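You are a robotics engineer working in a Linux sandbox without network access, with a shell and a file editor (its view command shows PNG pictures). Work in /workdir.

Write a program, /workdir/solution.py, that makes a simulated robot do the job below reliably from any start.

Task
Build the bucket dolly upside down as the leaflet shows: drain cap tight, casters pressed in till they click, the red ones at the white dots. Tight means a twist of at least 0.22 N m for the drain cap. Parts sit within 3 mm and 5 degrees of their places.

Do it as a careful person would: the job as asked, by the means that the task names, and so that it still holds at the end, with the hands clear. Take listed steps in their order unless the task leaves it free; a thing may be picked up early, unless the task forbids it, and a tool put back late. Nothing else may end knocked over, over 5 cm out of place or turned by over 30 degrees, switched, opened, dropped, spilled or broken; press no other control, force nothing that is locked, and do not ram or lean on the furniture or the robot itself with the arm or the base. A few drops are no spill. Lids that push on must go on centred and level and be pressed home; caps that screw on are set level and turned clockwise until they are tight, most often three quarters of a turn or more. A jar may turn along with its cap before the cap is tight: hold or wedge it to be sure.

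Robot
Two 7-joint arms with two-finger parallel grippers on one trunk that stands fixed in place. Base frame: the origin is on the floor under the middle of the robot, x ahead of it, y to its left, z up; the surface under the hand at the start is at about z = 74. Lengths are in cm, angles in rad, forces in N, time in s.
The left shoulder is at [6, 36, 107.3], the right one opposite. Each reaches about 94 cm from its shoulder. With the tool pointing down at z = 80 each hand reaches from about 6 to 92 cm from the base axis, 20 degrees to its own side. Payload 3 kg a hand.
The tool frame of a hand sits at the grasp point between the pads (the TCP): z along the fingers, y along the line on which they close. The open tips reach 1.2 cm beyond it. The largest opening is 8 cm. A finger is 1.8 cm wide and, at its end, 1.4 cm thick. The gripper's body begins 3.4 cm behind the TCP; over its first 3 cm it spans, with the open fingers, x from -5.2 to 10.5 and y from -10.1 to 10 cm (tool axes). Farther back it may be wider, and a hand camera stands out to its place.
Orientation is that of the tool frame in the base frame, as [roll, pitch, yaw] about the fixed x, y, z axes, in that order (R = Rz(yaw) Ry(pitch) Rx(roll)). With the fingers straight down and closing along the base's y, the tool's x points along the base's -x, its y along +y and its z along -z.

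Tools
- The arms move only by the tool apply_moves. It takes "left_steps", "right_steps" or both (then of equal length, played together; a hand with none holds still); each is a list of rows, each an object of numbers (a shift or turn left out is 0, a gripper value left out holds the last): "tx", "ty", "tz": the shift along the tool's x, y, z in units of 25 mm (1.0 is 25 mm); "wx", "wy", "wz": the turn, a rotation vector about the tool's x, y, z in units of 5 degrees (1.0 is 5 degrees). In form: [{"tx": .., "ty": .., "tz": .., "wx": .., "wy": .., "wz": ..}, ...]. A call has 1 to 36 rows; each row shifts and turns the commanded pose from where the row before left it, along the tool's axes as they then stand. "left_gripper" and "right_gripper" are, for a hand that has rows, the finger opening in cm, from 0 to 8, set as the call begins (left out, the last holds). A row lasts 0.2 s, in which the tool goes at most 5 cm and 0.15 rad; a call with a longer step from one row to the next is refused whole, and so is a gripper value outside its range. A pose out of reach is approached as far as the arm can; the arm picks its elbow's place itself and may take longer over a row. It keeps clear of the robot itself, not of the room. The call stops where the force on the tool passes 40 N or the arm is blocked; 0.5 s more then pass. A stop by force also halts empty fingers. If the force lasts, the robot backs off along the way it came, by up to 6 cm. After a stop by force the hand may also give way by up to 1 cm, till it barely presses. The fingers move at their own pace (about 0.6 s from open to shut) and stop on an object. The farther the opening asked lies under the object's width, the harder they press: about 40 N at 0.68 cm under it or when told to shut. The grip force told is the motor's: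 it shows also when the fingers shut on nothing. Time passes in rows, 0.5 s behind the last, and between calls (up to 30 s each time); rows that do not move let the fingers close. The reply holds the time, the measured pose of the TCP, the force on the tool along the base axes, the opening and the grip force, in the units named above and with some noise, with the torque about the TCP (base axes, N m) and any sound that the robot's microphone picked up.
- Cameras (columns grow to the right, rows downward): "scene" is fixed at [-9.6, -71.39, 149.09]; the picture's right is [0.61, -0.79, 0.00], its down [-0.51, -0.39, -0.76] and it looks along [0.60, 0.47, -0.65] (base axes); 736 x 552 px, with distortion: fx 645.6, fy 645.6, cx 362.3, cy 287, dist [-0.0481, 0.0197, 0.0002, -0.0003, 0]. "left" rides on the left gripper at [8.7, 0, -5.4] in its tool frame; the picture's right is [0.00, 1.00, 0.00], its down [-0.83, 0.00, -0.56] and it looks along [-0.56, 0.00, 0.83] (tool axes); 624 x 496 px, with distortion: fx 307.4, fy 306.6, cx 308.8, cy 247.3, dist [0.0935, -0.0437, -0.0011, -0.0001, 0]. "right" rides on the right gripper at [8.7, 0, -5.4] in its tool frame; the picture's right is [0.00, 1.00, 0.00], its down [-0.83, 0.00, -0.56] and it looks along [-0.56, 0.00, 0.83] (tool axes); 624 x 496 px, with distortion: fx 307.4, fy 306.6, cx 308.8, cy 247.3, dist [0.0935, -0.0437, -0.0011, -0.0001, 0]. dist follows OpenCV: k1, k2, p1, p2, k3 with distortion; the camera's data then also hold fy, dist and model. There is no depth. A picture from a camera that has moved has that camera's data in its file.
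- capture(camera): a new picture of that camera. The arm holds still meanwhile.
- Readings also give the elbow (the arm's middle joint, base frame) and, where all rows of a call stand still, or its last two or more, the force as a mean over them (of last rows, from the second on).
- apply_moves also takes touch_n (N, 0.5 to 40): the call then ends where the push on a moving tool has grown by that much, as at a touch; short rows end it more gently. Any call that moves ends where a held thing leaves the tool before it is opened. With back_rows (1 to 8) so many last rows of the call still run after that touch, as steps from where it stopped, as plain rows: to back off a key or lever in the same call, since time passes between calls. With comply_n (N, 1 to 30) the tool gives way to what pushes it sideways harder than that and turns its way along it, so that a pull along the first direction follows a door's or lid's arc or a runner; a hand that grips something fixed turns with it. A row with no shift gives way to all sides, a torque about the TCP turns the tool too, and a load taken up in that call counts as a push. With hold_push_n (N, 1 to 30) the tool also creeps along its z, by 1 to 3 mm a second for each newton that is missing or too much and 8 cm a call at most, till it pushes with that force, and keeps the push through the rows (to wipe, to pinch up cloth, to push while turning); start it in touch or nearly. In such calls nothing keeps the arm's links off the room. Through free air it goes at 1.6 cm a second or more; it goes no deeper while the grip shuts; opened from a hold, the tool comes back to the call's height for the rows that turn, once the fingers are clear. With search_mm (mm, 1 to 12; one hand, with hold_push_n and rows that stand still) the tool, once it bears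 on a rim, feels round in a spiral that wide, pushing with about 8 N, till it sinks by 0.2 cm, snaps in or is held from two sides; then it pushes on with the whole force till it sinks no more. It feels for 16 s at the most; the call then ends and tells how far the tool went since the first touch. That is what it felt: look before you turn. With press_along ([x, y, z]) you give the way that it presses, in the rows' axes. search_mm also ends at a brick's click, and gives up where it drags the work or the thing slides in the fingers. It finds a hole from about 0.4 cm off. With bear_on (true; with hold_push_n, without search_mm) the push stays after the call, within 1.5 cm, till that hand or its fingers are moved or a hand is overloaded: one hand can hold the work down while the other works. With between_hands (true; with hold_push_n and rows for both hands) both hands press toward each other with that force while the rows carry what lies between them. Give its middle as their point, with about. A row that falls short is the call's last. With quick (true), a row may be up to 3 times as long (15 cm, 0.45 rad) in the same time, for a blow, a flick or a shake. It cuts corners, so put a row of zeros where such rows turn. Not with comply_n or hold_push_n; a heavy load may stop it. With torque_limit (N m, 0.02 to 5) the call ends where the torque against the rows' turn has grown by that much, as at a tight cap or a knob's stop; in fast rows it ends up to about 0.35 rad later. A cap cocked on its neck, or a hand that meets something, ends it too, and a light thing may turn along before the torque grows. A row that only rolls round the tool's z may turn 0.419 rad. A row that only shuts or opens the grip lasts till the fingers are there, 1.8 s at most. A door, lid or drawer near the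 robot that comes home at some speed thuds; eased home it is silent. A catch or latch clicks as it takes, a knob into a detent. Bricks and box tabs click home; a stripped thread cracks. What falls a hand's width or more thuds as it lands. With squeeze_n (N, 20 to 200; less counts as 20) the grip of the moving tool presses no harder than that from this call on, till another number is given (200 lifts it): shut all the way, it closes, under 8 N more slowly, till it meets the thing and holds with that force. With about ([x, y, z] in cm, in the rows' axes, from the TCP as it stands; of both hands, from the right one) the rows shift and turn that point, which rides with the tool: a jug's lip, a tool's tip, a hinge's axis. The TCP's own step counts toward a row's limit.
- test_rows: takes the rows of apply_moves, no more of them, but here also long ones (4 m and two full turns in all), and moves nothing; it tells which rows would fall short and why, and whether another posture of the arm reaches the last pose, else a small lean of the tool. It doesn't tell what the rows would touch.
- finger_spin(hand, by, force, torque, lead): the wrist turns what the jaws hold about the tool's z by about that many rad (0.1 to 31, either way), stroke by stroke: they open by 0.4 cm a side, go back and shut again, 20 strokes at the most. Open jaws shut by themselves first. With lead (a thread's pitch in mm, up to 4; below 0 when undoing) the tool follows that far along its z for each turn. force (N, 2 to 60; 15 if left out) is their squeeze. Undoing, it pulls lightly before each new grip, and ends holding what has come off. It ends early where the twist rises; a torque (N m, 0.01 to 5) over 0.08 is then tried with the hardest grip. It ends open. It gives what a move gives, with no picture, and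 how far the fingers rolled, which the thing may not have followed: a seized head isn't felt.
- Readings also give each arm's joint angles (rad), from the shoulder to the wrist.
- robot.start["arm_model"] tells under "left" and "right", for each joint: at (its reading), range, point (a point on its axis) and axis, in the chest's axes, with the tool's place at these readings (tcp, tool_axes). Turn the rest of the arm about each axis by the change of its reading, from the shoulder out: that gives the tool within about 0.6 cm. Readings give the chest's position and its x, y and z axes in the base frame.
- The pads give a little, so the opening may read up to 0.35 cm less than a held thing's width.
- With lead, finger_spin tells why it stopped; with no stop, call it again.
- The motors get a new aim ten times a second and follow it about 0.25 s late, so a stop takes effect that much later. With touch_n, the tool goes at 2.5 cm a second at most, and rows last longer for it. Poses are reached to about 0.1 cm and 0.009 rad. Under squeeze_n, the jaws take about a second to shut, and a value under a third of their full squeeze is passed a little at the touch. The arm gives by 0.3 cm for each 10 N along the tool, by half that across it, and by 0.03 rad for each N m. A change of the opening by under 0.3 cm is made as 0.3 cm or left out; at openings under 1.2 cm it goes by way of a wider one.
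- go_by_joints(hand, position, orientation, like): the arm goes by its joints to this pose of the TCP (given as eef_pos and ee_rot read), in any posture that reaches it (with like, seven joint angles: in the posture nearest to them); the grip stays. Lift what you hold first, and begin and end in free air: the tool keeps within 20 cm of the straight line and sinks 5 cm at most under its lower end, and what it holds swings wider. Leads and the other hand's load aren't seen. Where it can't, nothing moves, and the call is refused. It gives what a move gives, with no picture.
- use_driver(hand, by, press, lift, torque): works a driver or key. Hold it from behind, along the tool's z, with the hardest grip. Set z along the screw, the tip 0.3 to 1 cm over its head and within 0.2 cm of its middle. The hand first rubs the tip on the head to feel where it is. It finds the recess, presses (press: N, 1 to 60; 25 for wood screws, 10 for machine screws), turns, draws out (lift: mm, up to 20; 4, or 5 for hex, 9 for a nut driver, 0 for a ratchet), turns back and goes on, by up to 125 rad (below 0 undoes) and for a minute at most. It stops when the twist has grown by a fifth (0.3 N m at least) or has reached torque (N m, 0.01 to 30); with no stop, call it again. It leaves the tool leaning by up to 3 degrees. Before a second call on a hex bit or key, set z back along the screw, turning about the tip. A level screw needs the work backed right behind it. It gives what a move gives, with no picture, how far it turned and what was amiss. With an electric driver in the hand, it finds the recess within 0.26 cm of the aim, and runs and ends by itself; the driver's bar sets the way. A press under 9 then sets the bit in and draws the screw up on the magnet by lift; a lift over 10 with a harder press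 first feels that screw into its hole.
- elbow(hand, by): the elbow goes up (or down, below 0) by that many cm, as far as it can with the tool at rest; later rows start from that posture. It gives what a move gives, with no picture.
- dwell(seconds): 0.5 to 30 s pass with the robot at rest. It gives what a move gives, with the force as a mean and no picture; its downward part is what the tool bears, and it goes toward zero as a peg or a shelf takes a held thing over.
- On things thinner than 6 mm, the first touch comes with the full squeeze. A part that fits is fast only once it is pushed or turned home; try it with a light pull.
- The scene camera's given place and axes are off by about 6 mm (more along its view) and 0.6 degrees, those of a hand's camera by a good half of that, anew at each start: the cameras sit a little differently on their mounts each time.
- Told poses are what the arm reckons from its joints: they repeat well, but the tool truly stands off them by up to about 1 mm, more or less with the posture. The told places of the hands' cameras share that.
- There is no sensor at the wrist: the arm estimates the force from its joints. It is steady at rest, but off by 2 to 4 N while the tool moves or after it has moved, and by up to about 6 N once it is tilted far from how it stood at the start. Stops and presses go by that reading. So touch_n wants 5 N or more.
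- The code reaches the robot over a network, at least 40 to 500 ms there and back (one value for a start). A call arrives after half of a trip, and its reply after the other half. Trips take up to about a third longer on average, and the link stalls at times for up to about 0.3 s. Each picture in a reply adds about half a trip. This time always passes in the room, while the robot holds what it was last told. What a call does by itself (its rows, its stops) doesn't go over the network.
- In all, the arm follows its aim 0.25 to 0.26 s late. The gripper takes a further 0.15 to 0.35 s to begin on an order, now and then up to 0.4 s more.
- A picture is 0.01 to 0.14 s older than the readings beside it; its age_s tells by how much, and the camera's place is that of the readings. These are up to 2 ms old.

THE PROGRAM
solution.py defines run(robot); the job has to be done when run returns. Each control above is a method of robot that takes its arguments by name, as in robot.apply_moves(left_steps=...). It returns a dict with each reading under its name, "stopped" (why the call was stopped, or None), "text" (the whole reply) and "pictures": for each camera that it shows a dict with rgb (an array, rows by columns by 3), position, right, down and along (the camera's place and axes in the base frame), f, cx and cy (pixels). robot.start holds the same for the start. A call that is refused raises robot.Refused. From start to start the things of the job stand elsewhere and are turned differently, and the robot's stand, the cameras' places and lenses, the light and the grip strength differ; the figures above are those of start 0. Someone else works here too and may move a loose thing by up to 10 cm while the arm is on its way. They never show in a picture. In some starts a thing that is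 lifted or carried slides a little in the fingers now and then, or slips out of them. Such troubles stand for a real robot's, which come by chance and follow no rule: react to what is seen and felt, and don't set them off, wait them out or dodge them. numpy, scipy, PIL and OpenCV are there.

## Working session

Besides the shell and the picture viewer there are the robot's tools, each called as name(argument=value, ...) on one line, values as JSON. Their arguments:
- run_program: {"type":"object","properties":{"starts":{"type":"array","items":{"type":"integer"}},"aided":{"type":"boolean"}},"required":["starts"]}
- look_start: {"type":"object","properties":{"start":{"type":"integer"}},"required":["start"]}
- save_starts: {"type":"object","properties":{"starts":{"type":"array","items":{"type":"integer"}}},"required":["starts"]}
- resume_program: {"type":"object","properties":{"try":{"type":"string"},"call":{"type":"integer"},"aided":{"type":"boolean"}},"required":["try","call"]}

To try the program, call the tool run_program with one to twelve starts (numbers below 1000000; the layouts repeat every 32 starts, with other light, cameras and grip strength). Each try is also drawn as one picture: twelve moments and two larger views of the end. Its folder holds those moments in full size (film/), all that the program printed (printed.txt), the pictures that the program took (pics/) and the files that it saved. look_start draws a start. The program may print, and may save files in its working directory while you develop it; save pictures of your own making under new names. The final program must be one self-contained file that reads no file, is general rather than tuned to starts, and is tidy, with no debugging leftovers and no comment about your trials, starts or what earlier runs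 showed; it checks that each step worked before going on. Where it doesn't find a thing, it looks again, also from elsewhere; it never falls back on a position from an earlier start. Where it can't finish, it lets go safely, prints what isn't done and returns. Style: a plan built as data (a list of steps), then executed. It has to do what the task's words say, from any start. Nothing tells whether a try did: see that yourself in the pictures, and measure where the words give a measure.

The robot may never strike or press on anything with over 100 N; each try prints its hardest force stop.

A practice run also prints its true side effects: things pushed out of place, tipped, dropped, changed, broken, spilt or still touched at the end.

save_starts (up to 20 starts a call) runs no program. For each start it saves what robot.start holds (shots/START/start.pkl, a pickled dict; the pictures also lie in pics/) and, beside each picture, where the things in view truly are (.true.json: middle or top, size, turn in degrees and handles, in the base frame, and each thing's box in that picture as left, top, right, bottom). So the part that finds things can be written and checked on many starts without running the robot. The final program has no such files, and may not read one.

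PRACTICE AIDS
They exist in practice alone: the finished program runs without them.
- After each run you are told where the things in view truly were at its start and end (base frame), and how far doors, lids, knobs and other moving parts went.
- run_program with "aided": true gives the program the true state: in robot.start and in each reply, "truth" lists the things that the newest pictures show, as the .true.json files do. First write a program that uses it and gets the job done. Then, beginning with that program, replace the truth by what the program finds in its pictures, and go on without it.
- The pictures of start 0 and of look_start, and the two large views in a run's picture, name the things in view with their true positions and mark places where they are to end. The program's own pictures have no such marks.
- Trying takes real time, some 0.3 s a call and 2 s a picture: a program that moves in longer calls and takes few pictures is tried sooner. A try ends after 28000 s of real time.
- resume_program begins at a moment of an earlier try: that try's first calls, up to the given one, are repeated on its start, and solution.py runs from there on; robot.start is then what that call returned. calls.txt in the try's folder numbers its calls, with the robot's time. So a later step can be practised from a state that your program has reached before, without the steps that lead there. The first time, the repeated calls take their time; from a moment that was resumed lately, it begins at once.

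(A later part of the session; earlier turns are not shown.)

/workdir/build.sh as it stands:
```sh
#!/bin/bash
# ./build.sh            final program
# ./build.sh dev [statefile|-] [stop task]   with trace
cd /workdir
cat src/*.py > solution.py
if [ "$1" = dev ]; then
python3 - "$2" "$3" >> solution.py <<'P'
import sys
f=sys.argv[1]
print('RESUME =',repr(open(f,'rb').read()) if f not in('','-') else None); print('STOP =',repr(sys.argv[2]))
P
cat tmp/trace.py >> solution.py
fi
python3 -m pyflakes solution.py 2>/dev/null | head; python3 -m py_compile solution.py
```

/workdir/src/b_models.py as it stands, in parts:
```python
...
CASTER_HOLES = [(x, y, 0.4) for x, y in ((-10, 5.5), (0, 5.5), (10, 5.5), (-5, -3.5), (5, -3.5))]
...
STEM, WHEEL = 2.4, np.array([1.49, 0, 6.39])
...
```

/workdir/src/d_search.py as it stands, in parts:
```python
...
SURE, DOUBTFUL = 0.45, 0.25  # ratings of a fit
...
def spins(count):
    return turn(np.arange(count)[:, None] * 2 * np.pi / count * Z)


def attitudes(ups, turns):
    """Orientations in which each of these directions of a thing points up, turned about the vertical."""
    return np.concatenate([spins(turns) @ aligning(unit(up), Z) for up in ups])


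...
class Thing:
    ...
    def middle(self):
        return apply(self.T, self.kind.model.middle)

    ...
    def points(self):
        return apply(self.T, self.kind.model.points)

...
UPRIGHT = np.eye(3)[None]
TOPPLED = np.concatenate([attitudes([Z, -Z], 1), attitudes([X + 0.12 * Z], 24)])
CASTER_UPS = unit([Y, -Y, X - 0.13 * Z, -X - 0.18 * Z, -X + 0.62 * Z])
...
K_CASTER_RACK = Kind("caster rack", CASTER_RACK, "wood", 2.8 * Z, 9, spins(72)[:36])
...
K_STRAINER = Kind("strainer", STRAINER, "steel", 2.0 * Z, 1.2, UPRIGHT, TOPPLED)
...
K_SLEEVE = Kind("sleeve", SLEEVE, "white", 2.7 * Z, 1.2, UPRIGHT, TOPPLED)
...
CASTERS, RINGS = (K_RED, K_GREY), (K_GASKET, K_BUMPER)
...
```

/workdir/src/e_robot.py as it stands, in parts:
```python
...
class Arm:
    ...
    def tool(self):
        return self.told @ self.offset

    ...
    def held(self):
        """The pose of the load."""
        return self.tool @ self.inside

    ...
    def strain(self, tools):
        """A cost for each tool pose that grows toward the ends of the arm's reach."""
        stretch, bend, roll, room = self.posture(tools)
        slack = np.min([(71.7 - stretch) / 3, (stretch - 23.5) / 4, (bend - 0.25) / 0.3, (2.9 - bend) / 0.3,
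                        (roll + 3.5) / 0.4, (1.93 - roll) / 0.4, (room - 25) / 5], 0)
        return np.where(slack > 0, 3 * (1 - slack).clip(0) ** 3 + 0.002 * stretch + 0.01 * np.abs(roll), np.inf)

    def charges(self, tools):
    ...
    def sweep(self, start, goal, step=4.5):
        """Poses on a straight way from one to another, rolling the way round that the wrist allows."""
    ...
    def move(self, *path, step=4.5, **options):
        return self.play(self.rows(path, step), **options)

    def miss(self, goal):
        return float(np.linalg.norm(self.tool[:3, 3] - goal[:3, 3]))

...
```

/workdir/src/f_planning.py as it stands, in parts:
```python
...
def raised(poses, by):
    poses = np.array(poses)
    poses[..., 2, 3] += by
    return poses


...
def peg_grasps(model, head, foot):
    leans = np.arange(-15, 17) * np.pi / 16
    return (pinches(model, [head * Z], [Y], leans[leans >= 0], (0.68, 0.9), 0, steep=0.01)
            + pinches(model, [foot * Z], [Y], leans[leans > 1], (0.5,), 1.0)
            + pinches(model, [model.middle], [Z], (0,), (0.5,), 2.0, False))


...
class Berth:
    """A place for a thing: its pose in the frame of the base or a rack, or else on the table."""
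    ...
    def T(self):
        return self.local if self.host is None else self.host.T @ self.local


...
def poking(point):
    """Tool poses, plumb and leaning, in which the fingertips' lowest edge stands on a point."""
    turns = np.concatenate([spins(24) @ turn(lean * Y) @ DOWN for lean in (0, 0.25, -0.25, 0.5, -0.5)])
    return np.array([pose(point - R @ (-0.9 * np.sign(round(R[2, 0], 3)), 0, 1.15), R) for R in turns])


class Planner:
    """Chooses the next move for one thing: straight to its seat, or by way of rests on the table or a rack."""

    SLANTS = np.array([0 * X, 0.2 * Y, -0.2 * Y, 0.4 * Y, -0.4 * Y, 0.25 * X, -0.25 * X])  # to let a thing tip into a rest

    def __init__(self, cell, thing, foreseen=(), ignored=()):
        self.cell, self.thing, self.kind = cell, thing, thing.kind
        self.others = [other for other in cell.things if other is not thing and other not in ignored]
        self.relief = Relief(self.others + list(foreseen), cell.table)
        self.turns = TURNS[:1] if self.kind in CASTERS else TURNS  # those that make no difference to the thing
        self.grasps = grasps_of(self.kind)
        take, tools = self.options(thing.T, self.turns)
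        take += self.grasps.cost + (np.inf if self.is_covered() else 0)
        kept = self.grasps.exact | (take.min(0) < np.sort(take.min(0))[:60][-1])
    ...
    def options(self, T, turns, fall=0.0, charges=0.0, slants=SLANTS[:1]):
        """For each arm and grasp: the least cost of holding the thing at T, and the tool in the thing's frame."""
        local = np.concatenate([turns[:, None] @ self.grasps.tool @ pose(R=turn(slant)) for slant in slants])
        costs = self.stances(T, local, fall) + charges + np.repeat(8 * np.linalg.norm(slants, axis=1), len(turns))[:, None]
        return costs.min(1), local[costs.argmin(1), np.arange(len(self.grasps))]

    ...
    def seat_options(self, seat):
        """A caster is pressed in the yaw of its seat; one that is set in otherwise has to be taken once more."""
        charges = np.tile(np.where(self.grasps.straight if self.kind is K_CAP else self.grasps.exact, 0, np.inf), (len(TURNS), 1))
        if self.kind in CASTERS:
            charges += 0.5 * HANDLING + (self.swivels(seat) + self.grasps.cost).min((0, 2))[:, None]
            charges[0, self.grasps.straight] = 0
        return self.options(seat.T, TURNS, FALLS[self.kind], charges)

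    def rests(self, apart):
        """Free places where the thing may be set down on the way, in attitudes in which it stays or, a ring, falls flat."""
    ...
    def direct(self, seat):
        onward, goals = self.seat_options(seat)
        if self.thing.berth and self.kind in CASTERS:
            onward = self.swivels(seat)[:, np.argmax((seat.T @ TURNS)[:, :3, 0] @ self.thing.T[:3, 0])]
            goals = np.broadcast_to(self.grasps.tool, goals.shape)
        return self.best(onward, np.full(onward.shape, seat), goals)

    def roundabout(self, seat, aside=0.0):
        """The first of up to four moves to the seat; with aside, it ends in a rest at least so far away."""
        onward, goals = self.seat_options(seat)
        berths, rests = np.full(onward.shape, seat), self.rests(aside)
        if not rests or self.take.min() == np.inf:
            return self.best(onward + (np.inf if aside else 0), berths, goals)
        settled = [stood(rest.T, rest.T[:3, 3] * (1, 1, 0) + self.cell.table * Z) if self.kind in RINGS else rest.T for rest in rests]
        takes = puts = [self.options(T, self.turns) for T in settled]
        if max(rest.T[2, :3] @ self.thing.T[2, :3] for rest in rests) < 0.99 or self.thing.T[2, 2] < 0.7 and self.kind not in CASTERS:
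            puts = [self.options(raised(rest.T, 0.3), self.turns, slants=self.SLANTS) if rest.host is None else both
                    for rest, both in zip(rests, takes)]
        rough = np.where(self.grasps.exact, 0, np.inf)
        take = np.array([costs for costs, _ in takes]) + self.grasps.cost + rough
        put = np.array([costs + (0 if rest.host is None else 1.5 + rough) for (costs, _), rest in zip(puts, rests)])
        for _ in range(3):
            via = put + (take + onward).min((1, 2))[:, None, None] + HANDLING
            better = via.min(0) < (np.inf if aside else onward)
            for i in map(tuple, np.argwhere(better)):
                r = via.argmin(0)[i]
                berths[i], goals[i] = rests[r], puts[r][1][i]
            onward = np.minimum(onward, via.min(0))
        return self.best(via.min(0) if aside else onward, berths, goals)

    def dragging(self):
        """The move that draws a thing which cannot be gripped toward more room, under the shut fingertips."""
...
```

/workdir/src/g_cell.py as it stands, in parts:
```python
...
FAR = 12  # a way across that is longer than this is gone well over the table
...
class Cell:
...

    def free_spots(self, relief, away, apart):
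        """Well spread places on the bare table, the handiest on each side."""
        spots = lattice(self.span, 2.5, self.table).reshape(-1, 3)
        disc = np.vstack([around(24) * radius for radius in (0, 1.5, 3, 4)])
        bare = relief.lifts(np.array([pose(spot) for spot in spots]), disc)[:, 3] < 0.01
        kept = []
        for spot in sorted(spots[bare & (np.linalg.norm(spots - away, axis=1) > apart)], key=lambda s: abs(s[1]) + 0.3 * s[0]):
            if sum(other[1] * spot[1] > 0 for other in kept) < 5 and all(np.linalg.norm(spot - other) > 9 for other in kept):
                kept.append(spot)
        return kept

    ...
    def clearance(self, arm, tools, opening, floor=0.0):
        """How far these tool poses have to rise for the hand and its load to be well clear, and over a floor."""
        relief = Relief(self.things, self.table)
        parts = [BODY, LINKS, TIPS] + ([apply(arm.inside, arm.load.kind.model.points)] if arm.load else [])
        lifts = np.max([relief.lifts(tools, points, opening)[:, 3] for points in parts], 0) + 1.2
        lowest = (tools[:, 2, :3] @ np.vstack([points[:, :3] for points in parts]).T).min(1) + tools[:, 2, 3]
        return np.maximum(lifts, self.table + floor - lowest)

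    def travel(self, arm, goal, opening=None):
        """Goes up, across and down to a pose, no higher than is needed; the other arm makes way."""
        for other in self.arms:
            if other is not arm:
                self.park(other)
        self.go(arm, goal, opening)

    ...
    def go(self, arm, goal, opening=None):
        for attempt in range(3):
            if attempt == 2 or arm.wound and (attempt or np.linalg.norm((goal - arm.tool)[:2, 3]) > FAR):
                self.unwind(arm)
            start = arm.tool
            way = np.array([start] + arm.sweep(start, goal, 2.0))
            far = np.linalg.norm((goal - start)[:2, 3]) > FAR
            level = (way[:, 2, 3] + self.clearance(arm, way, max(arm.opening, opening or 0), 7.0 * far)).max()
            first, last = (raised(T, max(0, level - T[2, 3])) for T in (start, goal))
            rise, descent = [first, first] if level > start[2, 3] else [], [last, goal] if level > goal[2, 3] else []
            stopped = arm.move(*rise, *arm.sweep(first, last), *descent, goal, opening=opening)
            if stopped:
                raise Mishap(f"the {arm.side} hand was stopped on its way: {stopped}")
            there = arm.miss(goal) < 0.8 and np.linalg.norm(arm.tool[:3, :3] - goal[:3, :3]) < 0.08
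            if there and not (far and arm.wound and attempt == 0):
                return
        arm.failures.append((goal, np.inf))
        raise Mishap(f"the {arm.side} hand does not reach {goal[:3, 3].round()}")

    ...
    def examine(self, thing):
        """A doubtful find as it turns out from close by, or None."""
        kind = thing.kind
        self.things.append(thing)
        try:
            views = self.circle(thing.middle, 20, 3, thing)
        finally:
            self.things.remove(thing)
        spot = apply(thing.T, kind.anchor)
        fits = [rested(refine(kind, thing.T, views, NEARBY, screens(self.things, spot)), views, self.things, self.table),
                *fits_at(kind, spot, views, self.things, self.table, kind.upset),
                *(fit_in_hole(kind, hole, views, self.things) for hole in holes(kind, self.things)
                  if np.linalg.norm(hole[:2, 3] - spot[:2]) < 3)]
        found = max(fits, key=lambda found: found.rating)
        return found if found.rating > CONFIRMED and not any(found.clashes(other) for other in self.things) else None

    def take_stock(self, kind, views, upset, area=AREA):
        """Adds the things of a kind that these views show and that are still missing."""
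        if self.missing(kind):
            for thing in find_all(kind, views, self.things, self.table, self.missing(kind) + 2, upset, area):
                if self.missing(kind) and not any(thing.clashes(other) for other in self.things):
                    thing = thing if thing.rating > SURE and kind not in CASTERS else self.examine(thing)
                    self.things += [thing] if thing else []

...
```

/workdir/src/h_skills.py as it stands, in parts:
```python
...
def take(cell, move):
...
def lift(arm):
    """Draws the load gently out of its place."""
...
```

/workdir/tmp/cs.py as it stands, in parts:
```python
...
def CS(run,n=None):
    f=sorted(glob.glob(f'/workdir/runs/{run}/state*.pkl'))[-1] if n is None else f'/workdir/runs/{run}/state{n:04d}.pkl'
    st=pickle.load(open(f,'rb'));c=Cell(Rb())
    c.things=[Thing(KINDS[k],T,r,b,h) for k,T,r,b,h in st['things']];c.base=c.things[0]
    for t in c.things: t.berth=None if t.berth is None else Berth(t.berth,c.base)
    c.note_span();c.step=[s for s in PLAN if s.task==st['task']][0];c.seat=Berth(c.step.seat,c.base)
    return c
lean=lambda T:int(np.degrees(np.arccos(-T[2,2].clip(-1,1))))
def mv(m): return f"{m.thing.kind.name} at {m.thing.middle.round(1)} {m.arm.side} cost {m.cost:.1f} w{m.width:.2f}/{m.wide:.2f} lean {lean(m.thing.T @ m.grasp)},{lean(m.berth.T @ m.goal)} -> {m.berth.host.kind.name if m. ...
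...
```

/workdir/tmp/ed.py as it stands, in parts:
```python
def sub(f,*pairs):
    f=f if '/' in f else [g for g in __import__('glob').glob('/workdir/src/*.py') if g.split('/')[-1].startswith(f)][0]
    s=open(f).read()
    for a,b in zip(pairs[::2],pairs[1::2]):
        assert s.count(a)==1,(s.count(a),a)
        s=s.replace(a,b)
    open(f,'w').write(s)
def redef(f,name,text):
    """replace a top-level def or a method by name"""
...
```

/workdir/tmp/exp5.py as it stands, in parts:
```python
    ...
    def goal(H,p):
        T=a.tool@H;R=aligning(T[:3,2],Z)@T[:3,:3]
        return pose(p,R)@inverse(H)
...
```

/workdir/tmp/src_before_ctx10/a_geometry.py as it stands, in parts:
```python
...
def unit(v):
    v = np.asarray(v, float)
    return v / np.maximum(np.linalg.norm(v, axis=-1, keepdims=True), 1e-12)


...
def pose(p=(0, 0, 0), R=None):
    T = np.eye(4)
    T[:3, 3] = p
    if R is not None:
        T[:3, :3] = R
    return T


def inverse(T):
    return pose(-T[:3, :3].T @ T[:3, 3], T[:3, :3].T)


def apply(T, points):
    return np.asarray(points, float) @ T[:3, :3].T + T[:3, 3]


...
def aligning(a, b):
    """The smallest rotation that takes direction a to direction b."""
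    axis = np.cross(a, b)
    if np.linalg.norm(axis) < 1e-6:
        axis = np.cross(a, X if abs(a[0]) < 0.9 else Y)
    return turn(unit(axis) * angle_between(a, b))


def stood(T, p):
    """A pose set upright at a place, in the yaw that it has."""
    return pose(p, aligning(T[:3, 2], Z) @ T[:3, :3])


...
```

View /workdir/tmp/a.png

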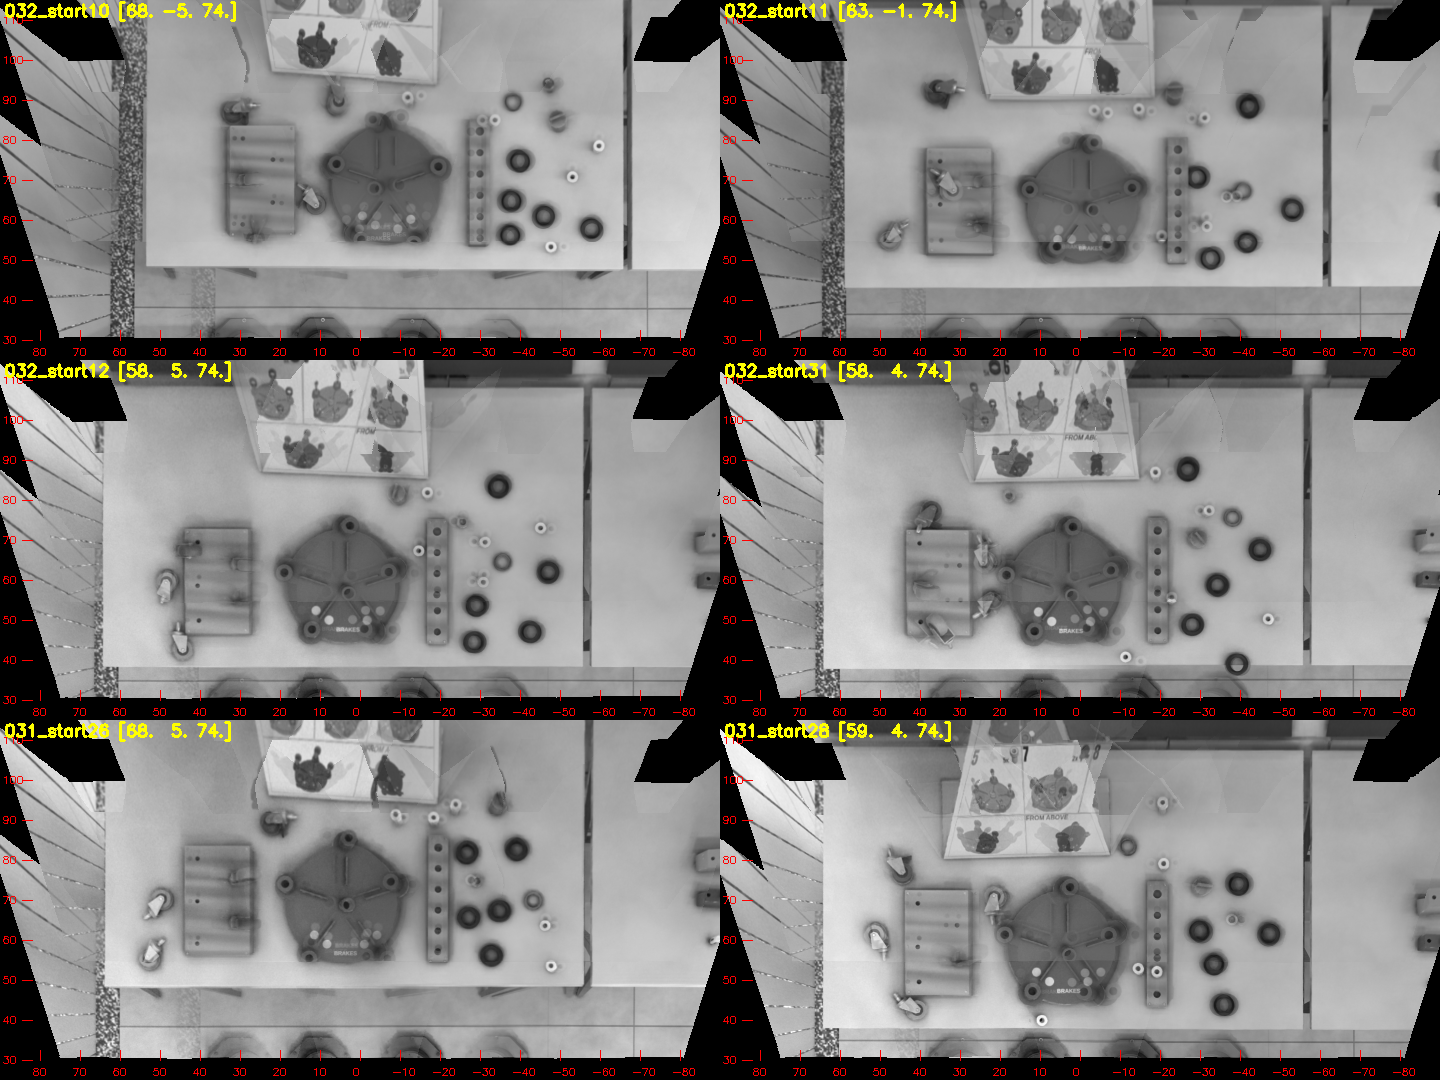

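```bash
cd /workdir; export OMP_NUM_THREADS=1; cp -r src tmp/src_before_ctx11; cat tmp/ed.py; cat > tmp/e1.py <<'E'
import sys; sys.path.insert(0,'/workdir/tmp')
from ed import *
sub('g','''    def travel(self, arm, goal, opening=None):
''','''    def overpass(self, arm, goal, opening, floor):
        """The way to a pose, lifted over all that is under it; a load is kept low, so that it could not fall far."""
        way = np.array([arm.tool] + arm.sweep(arm.tool, goal, 2.0))
        along = np.linalg.norm((way - way[0])[:, :2, 3], axis=1)
        slopes = (np.abs(along[:, None] - along) - 4).clip(0) if arm.load else np.zeros((len(way), 1))
        needs = (way[:, 2, 3] + self.clearance(arm, way, opening, floor) - slopes).max(1)
        levels = np.minimum(np.maximum.accumulate(needs), np.maximum.accumulate(needs[::-1])[::-1])
        return raised(way, (levels - way[:, 2, 3]).clip(0))

    def travel(self, arm, goal, opening=None):
''','''            start = arm.tool
            way = np.array([start] + arm.sweep(start, goal, 2.0))
            far = np.linalg.norm((goal - start)[:2, 3]) > FAR
            level = (way[:, 2, 3] + self.clearance(arm, way, max(arm.opening, opening or 0), 7.0 * far)).max()
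            first, last = (raised(T, max(0, level - T[2, 3])) for T in (start, goal))
            rise, descent = [first, first] if level > start[2, 3] else [], [last, goal] if level > goal[2, 3] else []
            stopped = arm.move(*rise, *arm.sweep(first, last), *descent, goal, opening=opening)
''','''            far = np.linalg.norm((goal - arm.tool)[:2, 3]) > FAR
            first, *way, last = self.overpass(arm, goal, max(arm.opening, opening or 0), far * (5.0 if arm.load else 7.0))
            rise, descent = [first, first] if arm.miss(first) else [], [last, goal] if last[2, 3] > goal[2, 3] else []
            stopped = arm.move(*rise, *(way if arm.load else way[1::2]), last, *descent, goal, opening=opening)
''','''    def free_spots(self, relief, away, apart):
''','''    def exposure(self, point):
        """A cost for setting a thing down near the table's front or its sides."""
        (front, _), (right, left) = self.span
        return 0.25 * max(0, 9 - min(point[0] - front, point[1] - right, left - point[1]))

    def free_spots(self, relief, away, apart):
''','''key=lambda s: abs(s[1]) + 0.3 * s[0])''','''key=lambda s: abs(s[1]) + 0.3 * s[0] + 4 * self.exposure(s))''',
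'''            self.things.remove(thing)
        spot =''','''            self.things.remove(thing)
        if not views:
            return None
        spot =''',
'''thing = thing if thing.rating > SURE and kind not in CASTERS else self.examine(thing)''','''thing = thing if thing.rating > SURE and kind not in CASTERS and not upset else self.examine(thing)''')
sub('f','''    SLANTS = np.array([0 * X, 0.2 * Y, -0.2 * Y, 0.4 * Y, -0.4 * Y, 0.25 * X, -0.25 * X])  # to let a thing tip into a rest
''','''    SLANTS = np.array([0 * X, 0.2 * Y, -0.2 * Y, 0.4 * Y, -0.4 * Y, 0.25 * X, -0.25 * X])  # to let a thing tip into a rest
    TOPPLING = np.vstack([SLANTS, 0.6 * Y, -0.6 * Y])  # the same for one that stands on its head
''','''            puts = [self.options(raised(rest.T, 0.3), self.turns, slants=self.SLANTS) if rest.host is None else both
''','''            slants = self.TOPPLING if self.thing.T[2, 2] < -0.7 else self.SLANTS
            puts = [self.options(raised(rest.T, 0.3), self.turns, slants=slants) if rest.host is None else both
''','''        put = np.array([costs + (0 if rest.host is None else 1.5 + rough) for (costs, _), rest in zip(puts, rests)])
''','''        put = np.array([costs + self.cell.exposure(apply(rest.T, self.kind.model.middle)) + (1.5 + rough if rest.host else 0)
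                        for (costs, _), rest in zip(puts, rests)])
''','''for lean in (0, 0.25, -0.25, 0.5, -0.5)])''','''for lean in (0, 0.25, -0.25, 0.5, -0.5, 0.65, -0.65)])''')
sub('e','''np.min([(71.7 - stretch) / 3,''','''np.min([(72.1 - stretch) / 3.4,''','''        return np.where(slack > 0, 3 * (1 - slack).clip(0) ** 3 + 0.002 * stretch + 0.01 * np.abs(roll), np.inf)
''','''        costs = 3 * (1 - slack).clip(0) ** 3 + 30 * (stretch - 71.6).clip(0) + 0.002 * stretch + 0.01 * np.abs(roll)
        return np.where(slack > 0, costs, np.inf)
''')
E
python3 tmp/e1.py; ./build.sh dev
cat > tmp/q1.py <<'E'
import sys; sys.path.insert(0,'/workdir/tmp')
from cs import *
c=CS('032_start10',402)
t=[t for t in c.loose if t.kind is K_SLEEVE][0]
for kind,h in ((K_SLEEVE,2.98),(K_STRAINER,2.31)):
  t.kind=kind
  for p in ([62.6,-34.2],[73,-35],[70,-48],[60,-48],[50,-45],[88,-40],[70,42],[56,44]):
    t.T[:3,3]=*p,74+h
    t0=time.time();P=Planner(c,t);m=P.roundabout(c.seat);held=m.berth.T@m.goal@inverse(m.grasp)
    print('take',P.take.min(1),mv(m),'tilt',np.degrees(np.arccos(-held[2,2])).round(),round(time.time()-t0,1))
c=CS('032_start13',326)
t=[t for t in c.loose if t.kind is K_SLEEVE and t.middle[0]>90][0]
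for x in (94.5,94.8,95.2,95.6,96,97):
    t.T[0,3]=x;P=Planner(c,t);print(mv(P.direct(c.seat)),'|',mv(P.dragging()))
E
python3 tmp/q1.py
```

```text
def sub(f,*pairs):
    f=f if '/' in f else [g for g in __import__('glob').glob('/workdir/src/*.py') if g.split('/')[-1].startswith(f)][0]
    s=open(f).read()
    for a,b in zip(pairs[::2],pairs[1::2]):
        assert s.count(a)==1,(s.count(a),a)
        s=s.replace(a,b)
    open(f,'w').write(s)
def redef(f,name,text):
    """replace a top-level def or a method by name"""
    import re
    f=[g for g in __import__('glob').glob('/workdir/src/*.py') if g.split('/')[-1].startswith(f)][0]
    L=open(f).read().split('\n')
    idx=[i for i,l in enumerate(L) if re.match(rf'\s*def {name}\(',l)]
    assert len(idx)==1,(name,idx)
    i=idx[0];ind=len(L[i])-len(L[i].lstrip());j=i+1
    while j<len(L) and (not L[j].strip() or len(L[j])-len(L[j].lstrip())>ind): j+=1
    while not L[j-1].strip(): j-=1
    new=text.strip('\n').split('\n') if text.strip() else []
    if not new:
        while j<len(L) and not L[j].strip(): j+=1
    L[i:j]=new
    open(f,'w').write('\n'.join(L))
take [ inf 0.96] sleeve at [ 62.6 -34.2  75.5] left cost inf w2.49/3.79 lean 179,0 -> table [62.4 40.1 74. ] tilt 180.0 6.2
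take [inf 0.4] sleeve at [ 73.  -35.   75.5] right cost 21.2 w1.62/2.92 lean 56,17 -> table [ 73.9 -38.8  75. ] tilt 74.0 5.9
take [ inf 0.36] sleeve at [ 70.  -48.   75.5] right cost 21.4 w1.62/2.92 lean 44,17 -> table [ 73.9 -38.8  75. ] tilt 62.0 5.8
take [inf 0.9] sleeve at [ 60.  -48.   75.5] left cost inf w2.49/3.79 lean 179,0 -> table [62.4 40.1 74. ] tilt 180.0 6.0
take [ inf 1.56] sleeve at [ 50.  -45.   75.5] left cost inf w2.49/3.79 lean 179,0 -> table [62.4 40.1 74. ] tilt 180.0 6.3
take [ inf 2.07] sleeve at [ 88.  -40.   75.5] right cost 21.1 w1.62/2.92 lean 56,17 -> table [ 73.9 -38.8  75. ] tilt 74.0 6.4
take [4.88  inf] sleeve at [70.  42.  75.5] left cost inf w2.49/3.79 lean 179,0 -> table [62.4 40.1 74. ] tilt 180.0 6.0
take [1.58  inf] sleeve at [56.  44.  75.5] left cost inf w2.49/3.79 lean 179,0 -> table [62.4 40.1 74. ] tilt 180.0 6.2
take [ inf 1.62] strainer at [ 62.6 -34.2  75.2] left cost inf w2.61/3.91 lean 179,0 -> table [62.4 40.1 74. ] tilt 180.0 5.1
take [ inf 1.27] strainer at [ 73.  -35.   75.2] left cost inf w2.61/3.91 lean 179,0 -> table [62.4 40.1 74. ] tilt 180.0 5.2
take [ inf 1.23] strainer at [ 70.  -48.   75.2] left cost inf w2.61/3.91 lean 179,0 -> table [62.4 40.1 74. ] tilt 180.0 4.5
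take [inf 1.6] strainer at [ 60.  -48.   75.2] left cost inf w2.61/3.91 lean 179,0 -> table [62.4 40.1 74. ] tilt 180.0 4.5
take [ inf 1.57] strainer at [ 50.  -45.   75.2] left cost inf w2.61/3.91 lean 179,0 -> table [62.4 40.1 74. ] tilt 180.0 5.0
take [inf 2.1] strainer at [ 88.  -40.   75.2] left cost inf w2.61/3.91 lean 179,0 -> table [62.4 40.1 74. ] tilt 180.0 4.3
take [4.88  inf] strainer at [70.  42.  75.2] left cost inf w2.61/3.91 lean 179,0 -> table [62.4 40.1 74. ] tilt 180.0 5.3
take [1.58  inf] strainer at [56.  44.  75.2] left cost inf w2.61/3.91 lean 179,0 -> table [62.4 40.1 74. ] tilt 180.0 5.3
sleeve at [ 94.5 -38.6  75.5] right cost 6.1 w2.49/3.79 lean 33,33 -> base [ 57.  -13.9  77.9] | sleeve at [ 94.5 -38.6  75.5] right cost 18.4 w0.00/0.00 lean 37,37 -> table [ 90.  -38.6  74. ]
sleeve at [ 94.8 -38.6  75.5] right cost 12.2 w2.49/3.79 lean 33,33 -> base [ 57.  -13.9  77.9] | sleeve at [ 94.8 -38.6  75.5] right cost 19.4 w0.00/0.00 lean 37,37 -> table [ 90.3 -38.6  74. ]
sleeve at [ 95.2 -38.6  75.5] right cost 19.5 w2.49/3.79 lean 45,44 -> base [ 57.  -13.9  77.9] | sleeve at [ 95.2 -38.6  75.5] right cost 22.3 w0.00/0.00 lean 37,37 -> table [ 90.7 -38.6  74. ]
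sleeve at [ 95.6 -38.6  75.5] right cost 21.7 w2.49/3.79 lean 45,44 -> base [ 57.  -13.9  77.9] | sleeve at [ 95.6 -38.6  75.5] right cost 23.5 w0.00/0.00 lean 37,37 -> table [ 91.1 -38.6  74. ]
sleeve at [ 96.  -38.6  75.5] left cost inf w2.49/3.79 lean 0,0 -> base [ 57.  -13.9  77.9] | sleeve at [ 96.  -38.6  75.5] right cost 28.6 w0.00/0.00 lean 37,37 -> table [ 91.5 -38.6  74. ]
sleeve at [ 97.  -38.6  75.5] left cost inf w2.49/3.79 lean 0,0 -> base [ 57.  -13.9  77.9] | sleeve at [ 97.  -38.6  75.5] left cost inf w0.00/0.00 lean 0,0 -> table [ 92.5 -38.6  74. ]
```

```bash
cd /workdir; export OMP_NUM_THREADS=1; cat > tmp/q4.py <<'E'
import sys; sys.path.insert(0,'/workdir/tmp')
from cs import *
c=CS('032_start10',402)
t=[t for t in c.loose if t.kind is K_SLEEVE][0]
for kind,h in ((K_SLEEVE,2.98),(K_STRAINER,2.31)):
    t.kind=kind;t.T[:3,3]=60,-48,74+h
    P=Planner(c,t);rests=P.rests(0);print(sorted({tuple(apply(r.T,kind.model.middle)[:2].round()) for r in rests}))
    ly=[r for r in rests if r.T[2,2]<0.9];up=[r for r in rests if r.T[2,2]>0.9]
    f=lambda rs,**k:np.min([P.options(raised(r.T,0.3 if k else 0),P.turns,**k)[0] for r in rs],0)[1]
    put,tk,pu,tu=f(ly,slants=P.TOPPLING),f(ly),f(up,slants=P.SLANTS),f(up);se=P.seat_options(c.seat)[0][1]
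    for i in range(0,len(P.grasps),4):
        g=P.grasps[i];m=lambda a:round(float(a[i:i+4].min()),1)
        print(lean(g.tool),g.tool[:3,3].round(2),round(g.width,1),'take',m(P.take[1]),'put lying',m(put),'take lying',m(tk),'put up',m(pu),'take up',m(tu),'seat',m(se))
E
python3 tmp/q4.py
```

```text
[(np.float64(55.0), np.float64(-40.0)), (np.float64(55.0), np.float64(45.0)), (np.float64(62.0), np.float64(40.0)), (np.float64(65.0), np.float64(-40.0)), (np.float64(75.0), np.float64(-40.0)), (np.float64(85.0), np.float64(-40.0)), (np.float64(85.0), np.float64(-17.0)), (np.float64(85.0), np.float64(8.0)), (np.float64(85.0), np.float64(43.0))]
0 [0.  0.  3.3] 2.5 take inf put lying 8.2 take lying inf put up 0.2 take up 0.2 seat 0.3
0 [0.   0.   3.52] 2.5 take inf put lying 8.2 take lying inf put up 0.2 take up 0.2 seat 0.2
11 [0.13 0.   3.29] 2.5 take inf put lying 6.6 take lying inf put up 0.6 take up 0.6 seat 0.8
11 [0.18 0.   3.5 ] 2.5 take inf put lying 6.6 take lying inf put up 0.6 take up 0.6 seat 0.7
22 [0.26 0.   3.25] 2.5 take inf put lying 5.0 take lying inf put up 1.2 take up 1.2 seat 1.4
22 [0.34 0.   3.45] 2.5 take inf put lying 5.0 take lying inf put up 1.2 take up 1.2 seat 1.3
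33 [0.38 0.   3.19] 2.5 take inf put lying 3.4 take lying 3.4 put up 1.9 take up 1.9 seat 2.3
33 [0.5  0.   3.37] 2.5 take inf put lying 3.4 take lying 3.4 put up 1.9 take up 1.9 seat 2.2
45 [0.48 0.   3.1 ] 2.5 take inf put lying 2.3 take lying 2.3 put up 3.0 take up 3.0 seat 3.3
45 [0.64 0.   3.26] 2.5 take inf put lying 2.3 take lying 2.3 put up 3.0 take up 3.0 seat 3.2
56 [0.57 0.   3.  ] 2.5 take inf put lying 1.4 take lying 1.4 put up 4.2 take up 4.2 seat 4.5
56 [0.75 0.   3.12] 2.5 take inf put lying 1.4 take lying 1.4 put up 4.2 take up 4.2 seat 4.4
67 [0.63 0.   2.88] 2.5 take inf put lying 0.8 take lying 0.8 put up 5.7 take up inf seat inf
67 [0.83 0.   2.96] 2.5 take inf put lying 0.8 take lying 0.8 put up 5.7 take up inf seat inf
78 [0.67 0.   2.75] 2.5 take inf put lying 0.3 take lying 0.3 put up 7.3 take up inf seat inf
78 [0.88 0.   2.8 ] 2.5 take inf put lying 0.3 take lying 0.3 put up 7.3 take up inf seat inf
89 [0.68 0.   2.62] 2.5 take inf put lying 0.4 take lying 0.4 put up inf take up inf seat inf
89 [0.9  0.   2.62] 2.5 take inf put lying 0.4 take lying 0.4 put up inf take up inf seat inf
101 [0.67 0.   2.49] 2.5 take inf put lying 0.9 take lying 0.9 put up inf take up inf seat inf
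101 [0.88 0.   2.44] 2.5 take inf put lying 0.9 take lying 0.9 put up inf take up inf seat inf
112 [0.63 0.   2.36] 2.5 take inf put lying 1.6 take lying 1.6 put up inf take up inf seat inf
112 [0.83 0.   2.28] 2.5 take inf put lying 1.6 take lying 1.6 put up inf take up inf seat inf
123 [0.57 0.   2.24] 2.5 take inf put lying 2.5 take lying 2.5 put up inf take up inf seat inf
123 [0.75 0.   2.12] 2.5 take inf put lying 2.5 take lying 2.5 put up inf take up inf seat inf
135 [0.48 0.   2.14] 2.5 take inf put lying 3.7 take lying inf put up inf take up inf seat inf
135 [0.64 0.   1.98] 2.5 take inf put lying 3.7 take lying 3.7 put up inf take up inf seat inf
146 [0.38 0.   2.05] 2.5 take inf put lying 5.3 take lying inf put up inf take up inf seat inf
146 [0.5  0.   1.87] 2.5 take inf put lying 5.3 take lying inf put up inf take up inf seat inf
157 [0.26 0.   1.99] 2.5 take inf put lying 7.3 take lying inf put up inf take up inf seat inf
157 [0.34 0.   1.79] 2.5 take inf put lying 6.8 take lying inf put up inf take up inf seat inf
168 [0.13 0.   1.95] 2.5 take inf put lying inf take lying inf put up inf take up inf seat inf
168 [0.18 0.   1.74] 2.5 take inf put lying inf take lying inf put up inf take up inf seat inf
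180 [0.   0.   1.94] 2.5 take inf put lying inf take lying inf put up inf take up inf seat inf
180 [0.   0.   1.72] 2.5 take 0.9 put lying inf take lying inf put up inf take up inf seat inf
78 [0.49 0.   1.  ] 1.6 take inf put lying 0.3 take lying 0.3 put up inf take up inf seat inf
89 [0.5 0.  0.9] 1.6 take inf put lying 0.4 take lying 0.4 put up inf take up inf seat inf
101 [0.49 0.   0.8 ] 1.6 take inf put lying 0.9 take lying 0.9 put up inf take up inf seat inf
112 [0.46 0.   0.71] 1.6 take inf put lying 1.6 take lying inf put up inf take up inf seat inf
123 [0.42 0.   0.62] 1.6 take inf put lying 2.5 take lying inf put up inf take up inf seat inf
135 [0.35 0.   0.55] 1.6 take inf put lying 4.1 take lying inf put up inf take up inf seat inf
146 [0.28 0.   0.48] 1.6 take 3.0 put lying 5.7 take lying inf put up inf take up inf seat inf
157 [0.19 0.   0.44] 1.6 take 2.2 put lying inf take lying inf put up inf take up inf seat inf
168 [0.1  0.   0.41] 1.6 take 1.6 put lying inf take lying inf put up inf take up inf seat inf
180 [0.  0.  0.4] 1.6 take 1.6 put lying inf take lying inf put up inf take up inf seat inf
[(np.float64(55.0), np.float64(-40.0)), (np.float64(55.0), np.float64(45.0)), (np.float64(62.0), np.float64(40.0)), (np.float64(65.0), np.float64(-40.0)), (np.float64(75.0), np.float64(-40.0)), (np.float64(85.0), np.float64(-40.0)), (np.float64(85.0), np.float64(-17.0)), (np.float64(85.0), np.float64(8.0)), (np.float64(85.0), np.float64(43.0))]
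0 [0.   0.   2.68] 2.6 take inf put lying 8.2 take lying inf put up 0.2 take up 0.2 seat 0.6
0 [0.  0.  2.9] 2.6 take inf put lying 8.2 take lying inf put up 0.2 take up 0.2 seat 0.5
11 [0.13 0.   2.67] 2.6 take inf put lying 6.6 take lying inf put up 0.6 take up 0.6 seat 1.1
11 [0.18 0.   2.88] 2.6 take inf put lying 6.6 take lying inf put up 0.6 take up 0.6 seat 1.0
22 [0.26 0.   2.63] 2.6 take inf put lying 5.0 take lying inf put up 1.2 take up 1.2 seat inf
22 [0.34 0.   2.83] 2.6 take inf put lying 5.0 take lying inf put up 1.2 take up 1.2 seat 1.6
33 [0.38 0.   2.57] 2.6 take inf put lying 3.4 take lying 3.4 put up 1.9 take up 1.9 seat inf
33 [0.5  0.   2.75] 2.6 take inf put lying 3.4 take lying 3.4 put up 1.9 take up 1.9 seat inf
45 [0.48 0.   2.48] 2.6 take inf put lying 2.3 take lying 2.3 put up 3.0 take up 3.0 seat inf
45 [0.64 0.   2.64] 2.6 take inf put lying 2.3 take lying 2.3 put up 3.0 take up 3.0 seat inf
56 [0.57 0.   2.38] 2.6 take inf put lying 1.4 take lying 1.4 put up 4.2 take up 4.2 seat inf
56 [0.75 0.   2.5 ] 2.6 take inf put lying 1.4 take lying 1.4 put up 4.2 take up 4.2 seat inf
67 [0.63 0.   2.26] 2.6 take inf put lying 0.8 take lying 0.8 put up 5.7 take up inf seat inf
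67 [0.83 0.   2.34] 2.6 take inf put lying 0.8 take lying 0.8 put up 5.7 take up inf seat inf
78 [0.67 0.   2.13] 2.6 take inf put lying 0.3 take lying 0.3 put up 7.3 take up inf seat inf
78 [0.88 0.   2.18] 2.6 take inf put lying 0.3 take lying 0.3 put up 7.3 take up inf seat inf
89 [0.68 0.   2.  ] 2.6 take inf put lying 0.4 take lying 0.4 put up inf take up inf seat inf
89 [0.9 0.  2. ] 2.6 take inf put lying 0.4 take lying 0.4 put up inf take up inf seat inf
101 [0.67 0.   1.87] 2.6 take inf put lying 0.9 take lying 0.9 put up inf take up inf seat inf
101 [0.88 0.   1.82] 2.6 take inf put lying 0.9 take lying 0.9 put up inf take up inf seat inf
112 [0.63 0.   1.74] 2.6 take inf put lying 1.6 take lying 1.6 put up inf take up inf seat inf
112 [0.83 0.   1.66] 2.6 take inf put lying 1.6 take lying 1.6 put up inf take up inf seat inf
123 [0.57 0.   1.62] 2.6 take inf put lying 2.5 take lying 2.5 put up inf take up inf seat inf
123 [0.75 0.   1.5 ] 2.6 take inf put lying 2.5 take lying 2.5 put up inf take up inf seat inf
135 [0.48 0.   1.52] 2.6 take inf put lying 3.7 take lying inf put up inf take up inf seat inf
135 [0.64 0.   1.36] 2.6 take inf put lying 3.7 take lying 3.7 put up inf take up inf seat inf
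146 [0.38 0.   1.43] 2.6 take inf put lying 5.3 take lying inf put up inf take up inf seat inf
146 [0.5  0.   1.25] 2.6 take inf put lying 5.3 take lying inf put up inf take up inf seat inf
157 [0.26 0.   1.37] 2.6 take inf put lying 6.8 take lying inf put up inf take up inf seat inf
157 [0.34 0.   1.17] 2.6 take inf put lying 6.8 take lying inf put up inf take up inf seat inf
168 [0.13 0.   1.33] 2.6 take inf put lying inf take lying inf put up inf take up inf seat inf
168 [0.18 0.   1.12] 2.6 take inf put lying inf take lying inf put up inf take up inf seat inf
180 [0.   0.   1.32] 2.6 take inf put lying inf take lying inf put up inf take up inf seat inf
180 [0.  0.  1.1] 2.6 take inf put lying inf take lying inf put up inf take up inf seat inf
168 [0.1  0.   0.01] 1.9 take 1.6 put lying inf take lying inf put up inf take up inf seat inf
180 [0. 0. 0.] 1.9 take 1.6 put lying inf take lying inf put up inf take up inf seat inf
```

```bash
cd /workdir; export OMP_NUM_THREADS=1; cat > tmp/e1.py <<'E'
import sys; sys.path.insert(0,'/workdir/tmp')
from ed import *
sub('f','''    TOPPLING = np.vstack([SLANTS, 0.6 * Y, -0.6 * Y])  # the same for one that stands on its head
''','','''leans[leans > 1], (0.5,), 1.0)''','''leans[leans > 1], (0.5, 0.8), 1.0)''',
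'''        settled = [stood(rest.T, rest.T[:3, 3] * (1, 1, 0) + self.cell.table * Z) if self.kind in RINGS else rest.T for rest in rests]
        takes = puts = [self.options(T, self.turns) for T in settled]
''','''        takes = puts = [self.options(self.settled(rest.T), self.turns) for rest in rests]
''','''            slants = self.TOPPLING if self.thing.T[2, 2] < -0.7 else self.SLANTS
            puts = [self.options(raised(rest.T, 0.3), self.turns, slants=slants) if rest.host is None else both
                    for rest, both in zip(rests, takes)]
''','''            puts = [self.options(raised(rest.T, 0.3), self.turns, slants=self.SLANTS[:1 if self.topples(rest.T) else None])
                    if rest.host is None else both for rest, both in zip(rests, takes)]
''')
redef('f','rests','''
    def laid(self, spot, R):
        """The thing's pose on the table, with its middle over a spot."""
        model = self.kind.model
        return pose((spot - R @ model.middle) * (1, 1, 0) + (self.cell.table - (model.points @ R[2]).min()) * Z, R)

    def topples(self, T):
        return self.kind not in CASTERS and T[2, 2] < -0.1

    def settled(self, T):
        """The pose that the thing takes when it is let go in a rest: a ring falls flat, a peg from its head onto its side."""
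        if self.kind in RINGS or self.topples(T):
            up = T[:3, :3] @ (Z if self.kind in RINGS else unit(ON_ITS_SIDE))
            return self.laid(apply(T, self.kind.model.middle), aligning(up, Z) @ T[:3, :3])
        return T

    def rests(self, apart):
        """Free places where the thing may be set down on the way, in each attitude that may be of use."""
        model, up, found = self.kind.model, self.thing.T[2, :3], []
        if self.kind in CASTERS:
            lying = attitudes([max(CASTER_UPS, key=up.dot)], 12)
        else:
            ups = [X + 0.7 * Z] if self.kind in RINGS else [ON_ITS_SIDE] + [X - 0.55 * Z] * int(up[2] < -0.7)
            lying = np.concatenate([UPRIGHT, attitudes(ups, 8)]) if up[2] < 0.7 else UPRIGHT
        for spot in self.cell.free_spots(self.relief, self.thing.middle, apart):
            found += [Berth(self.laid(spot, R)) for R in lying]
        for rack in [other for other in self.others if other.kind is K_CASTER_RACK and self.kind in CASTERS]:
            berths = (Berth(pose(hole, R), rack) for hole in CASTER_HOLES for R in spins(12))
            found += [berth for berth in berths if np.linalg.norm(berth.T[:2, 3] - self.thing.middle[:2]) > apart
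                      and self.relief.lift(berth.T, model.points[model.points[:, 2] > STEM + 0.2], 0.9) < 0]
        return found
''')
sub('d','''TOPPLED = np.concatenate([attitudes([Z, -Z], 1), attitudes([X + 0.12 * Z], 24)])''','''ON_ITS_SIDE = X + 0.12 * Z  # what points up in a lying peg
TOPPLED = np.concatenate([attitudes([Z, -Z], 1), attitudes([ON_ITS_SIDE], 24)])''')
E
python3 tmp/e1.py; ./build.sh dev; sed -i '/^c=CS(.032_start13/,$d' tmp/q1.py; python3 tmp/q1.py; grep -n "def stood" -A4 src/a_geometry.py
```

```text
take [ inf 0.96] sleeve at [ 62.6 -34.2  75.5] right cost 15.4 w1.62/2.92 lean 22,38 -> table [ 64.9 -38.6  76.5] tilt 61.0 6.6
take [inf 0.4] sleeve at [ 73.  -35.   75.5] right cost 15.3 w1.62/2.92 lean 22,38 -> table [ 64.9 -38.6  76.5] tilt 61.0 5.8
take [ inf 0.36] sleeve at [ 70.  -48.   75.5] right cost 15.2 w1.62/2.92 lean 22,38 -> table [ 64.9 -38.6  76.5] tilt 61.0 7.3
take [inf 0.9] sleeve at [ 60.  -48.   75.5] right cost 15.2 w1.62/2.92 lean 22,38 -> table [ 64.9 -38.6  76.5] tilt 61.0 7.1
take [ inf 1.56] sleeve at [ 50.  -45.   75.5] right cost 15.2 w1.62/2.92 lean 22,38 -> table [ 64.9 -38.6  76.5] tilt 61.0 6.8
take [ inf 2.07] sleeve at [ 88.  -40.   75.5] right cost 15.3 w1.62/2.92 lean 22,38 -> table [ 64.9 -38.6  76.5] tilt 61.0 6.9
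take [3.06  inf] sleeve at [70.  42.  75.5] left cost 20.3 w1.62/2.92 lean 22,38 -> table [62.4 41.4 76.5] tilt 61.0 6.1
take [1.58  inf] sleeve at [56.  44.  75.5] left cost 19.2 w1.62/2.92 lean 33,27 -> table [62.4 41.4 76.5] tilt 61.0 6.1
take [ inf 1.62] strainer at [ 62.6 -34.2  75.2] right cost 21.4 w1.92/3.22 lean 22,38 -> table [ 74.9 -38.9  76.3] tilt 61.0 6.1
take [ inf 1.27] strainer at [ 73.  -35.   75.2] right cost 21.3 w1.92/3.22 lean 22,38 -> table [ 74.9 -38.9  76.3] tilt 61.0 5.6
take [ inf 1.23] strainer at [ 70.  -48.   75.2] right cost 21.2 w1.92/3.22 lean 22,38 -> table [ 74.9 -38.9  76.3] tilt 61.0 5.3
take [inf 1.6] strainer at [ 60.  -48.   75.2] right cost 21.2 w1.92/3.22 lean 22,38 -> table [ 74.9 -38.9  76.3] tilt 61.0 5.7
take [ inf 1.57] strainer at [ 50.  -45.   75.2] right cost 21.2 w1.92/3.22 lean 22,38 -> table [ 74.9 -38.9  76.3] tilt 61.0 4.4
take [inf 2.1] strainer at [ 88.  -40.   75.2] right cost 21.3 w1.92/3.22 lean 22,38 -> table [ 74.9 -38.9  76.3] tilt 61.0 5.3
take [4.88  inf] strainer at [70.  42.  75.2] left cost 38.6 w1.92/3.22 lean 11,50 -> table [84.2 43.3 76.3] tilt 61.0 5.5
take [1.58  inf] strainer at [56.  44.  75.2] left cost 28.4 w1.92/3.22 lean 33,29 -> table [54.2 45.8 76.3] tilt 61.0 5.7
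60:def stood(T, p):
61-    """A pose set upright at a place, in the yaw that it has."""
62-    return pose(p, aligning(T[:3, 2], Z) @ T[:3, :3])
63-
64-
```

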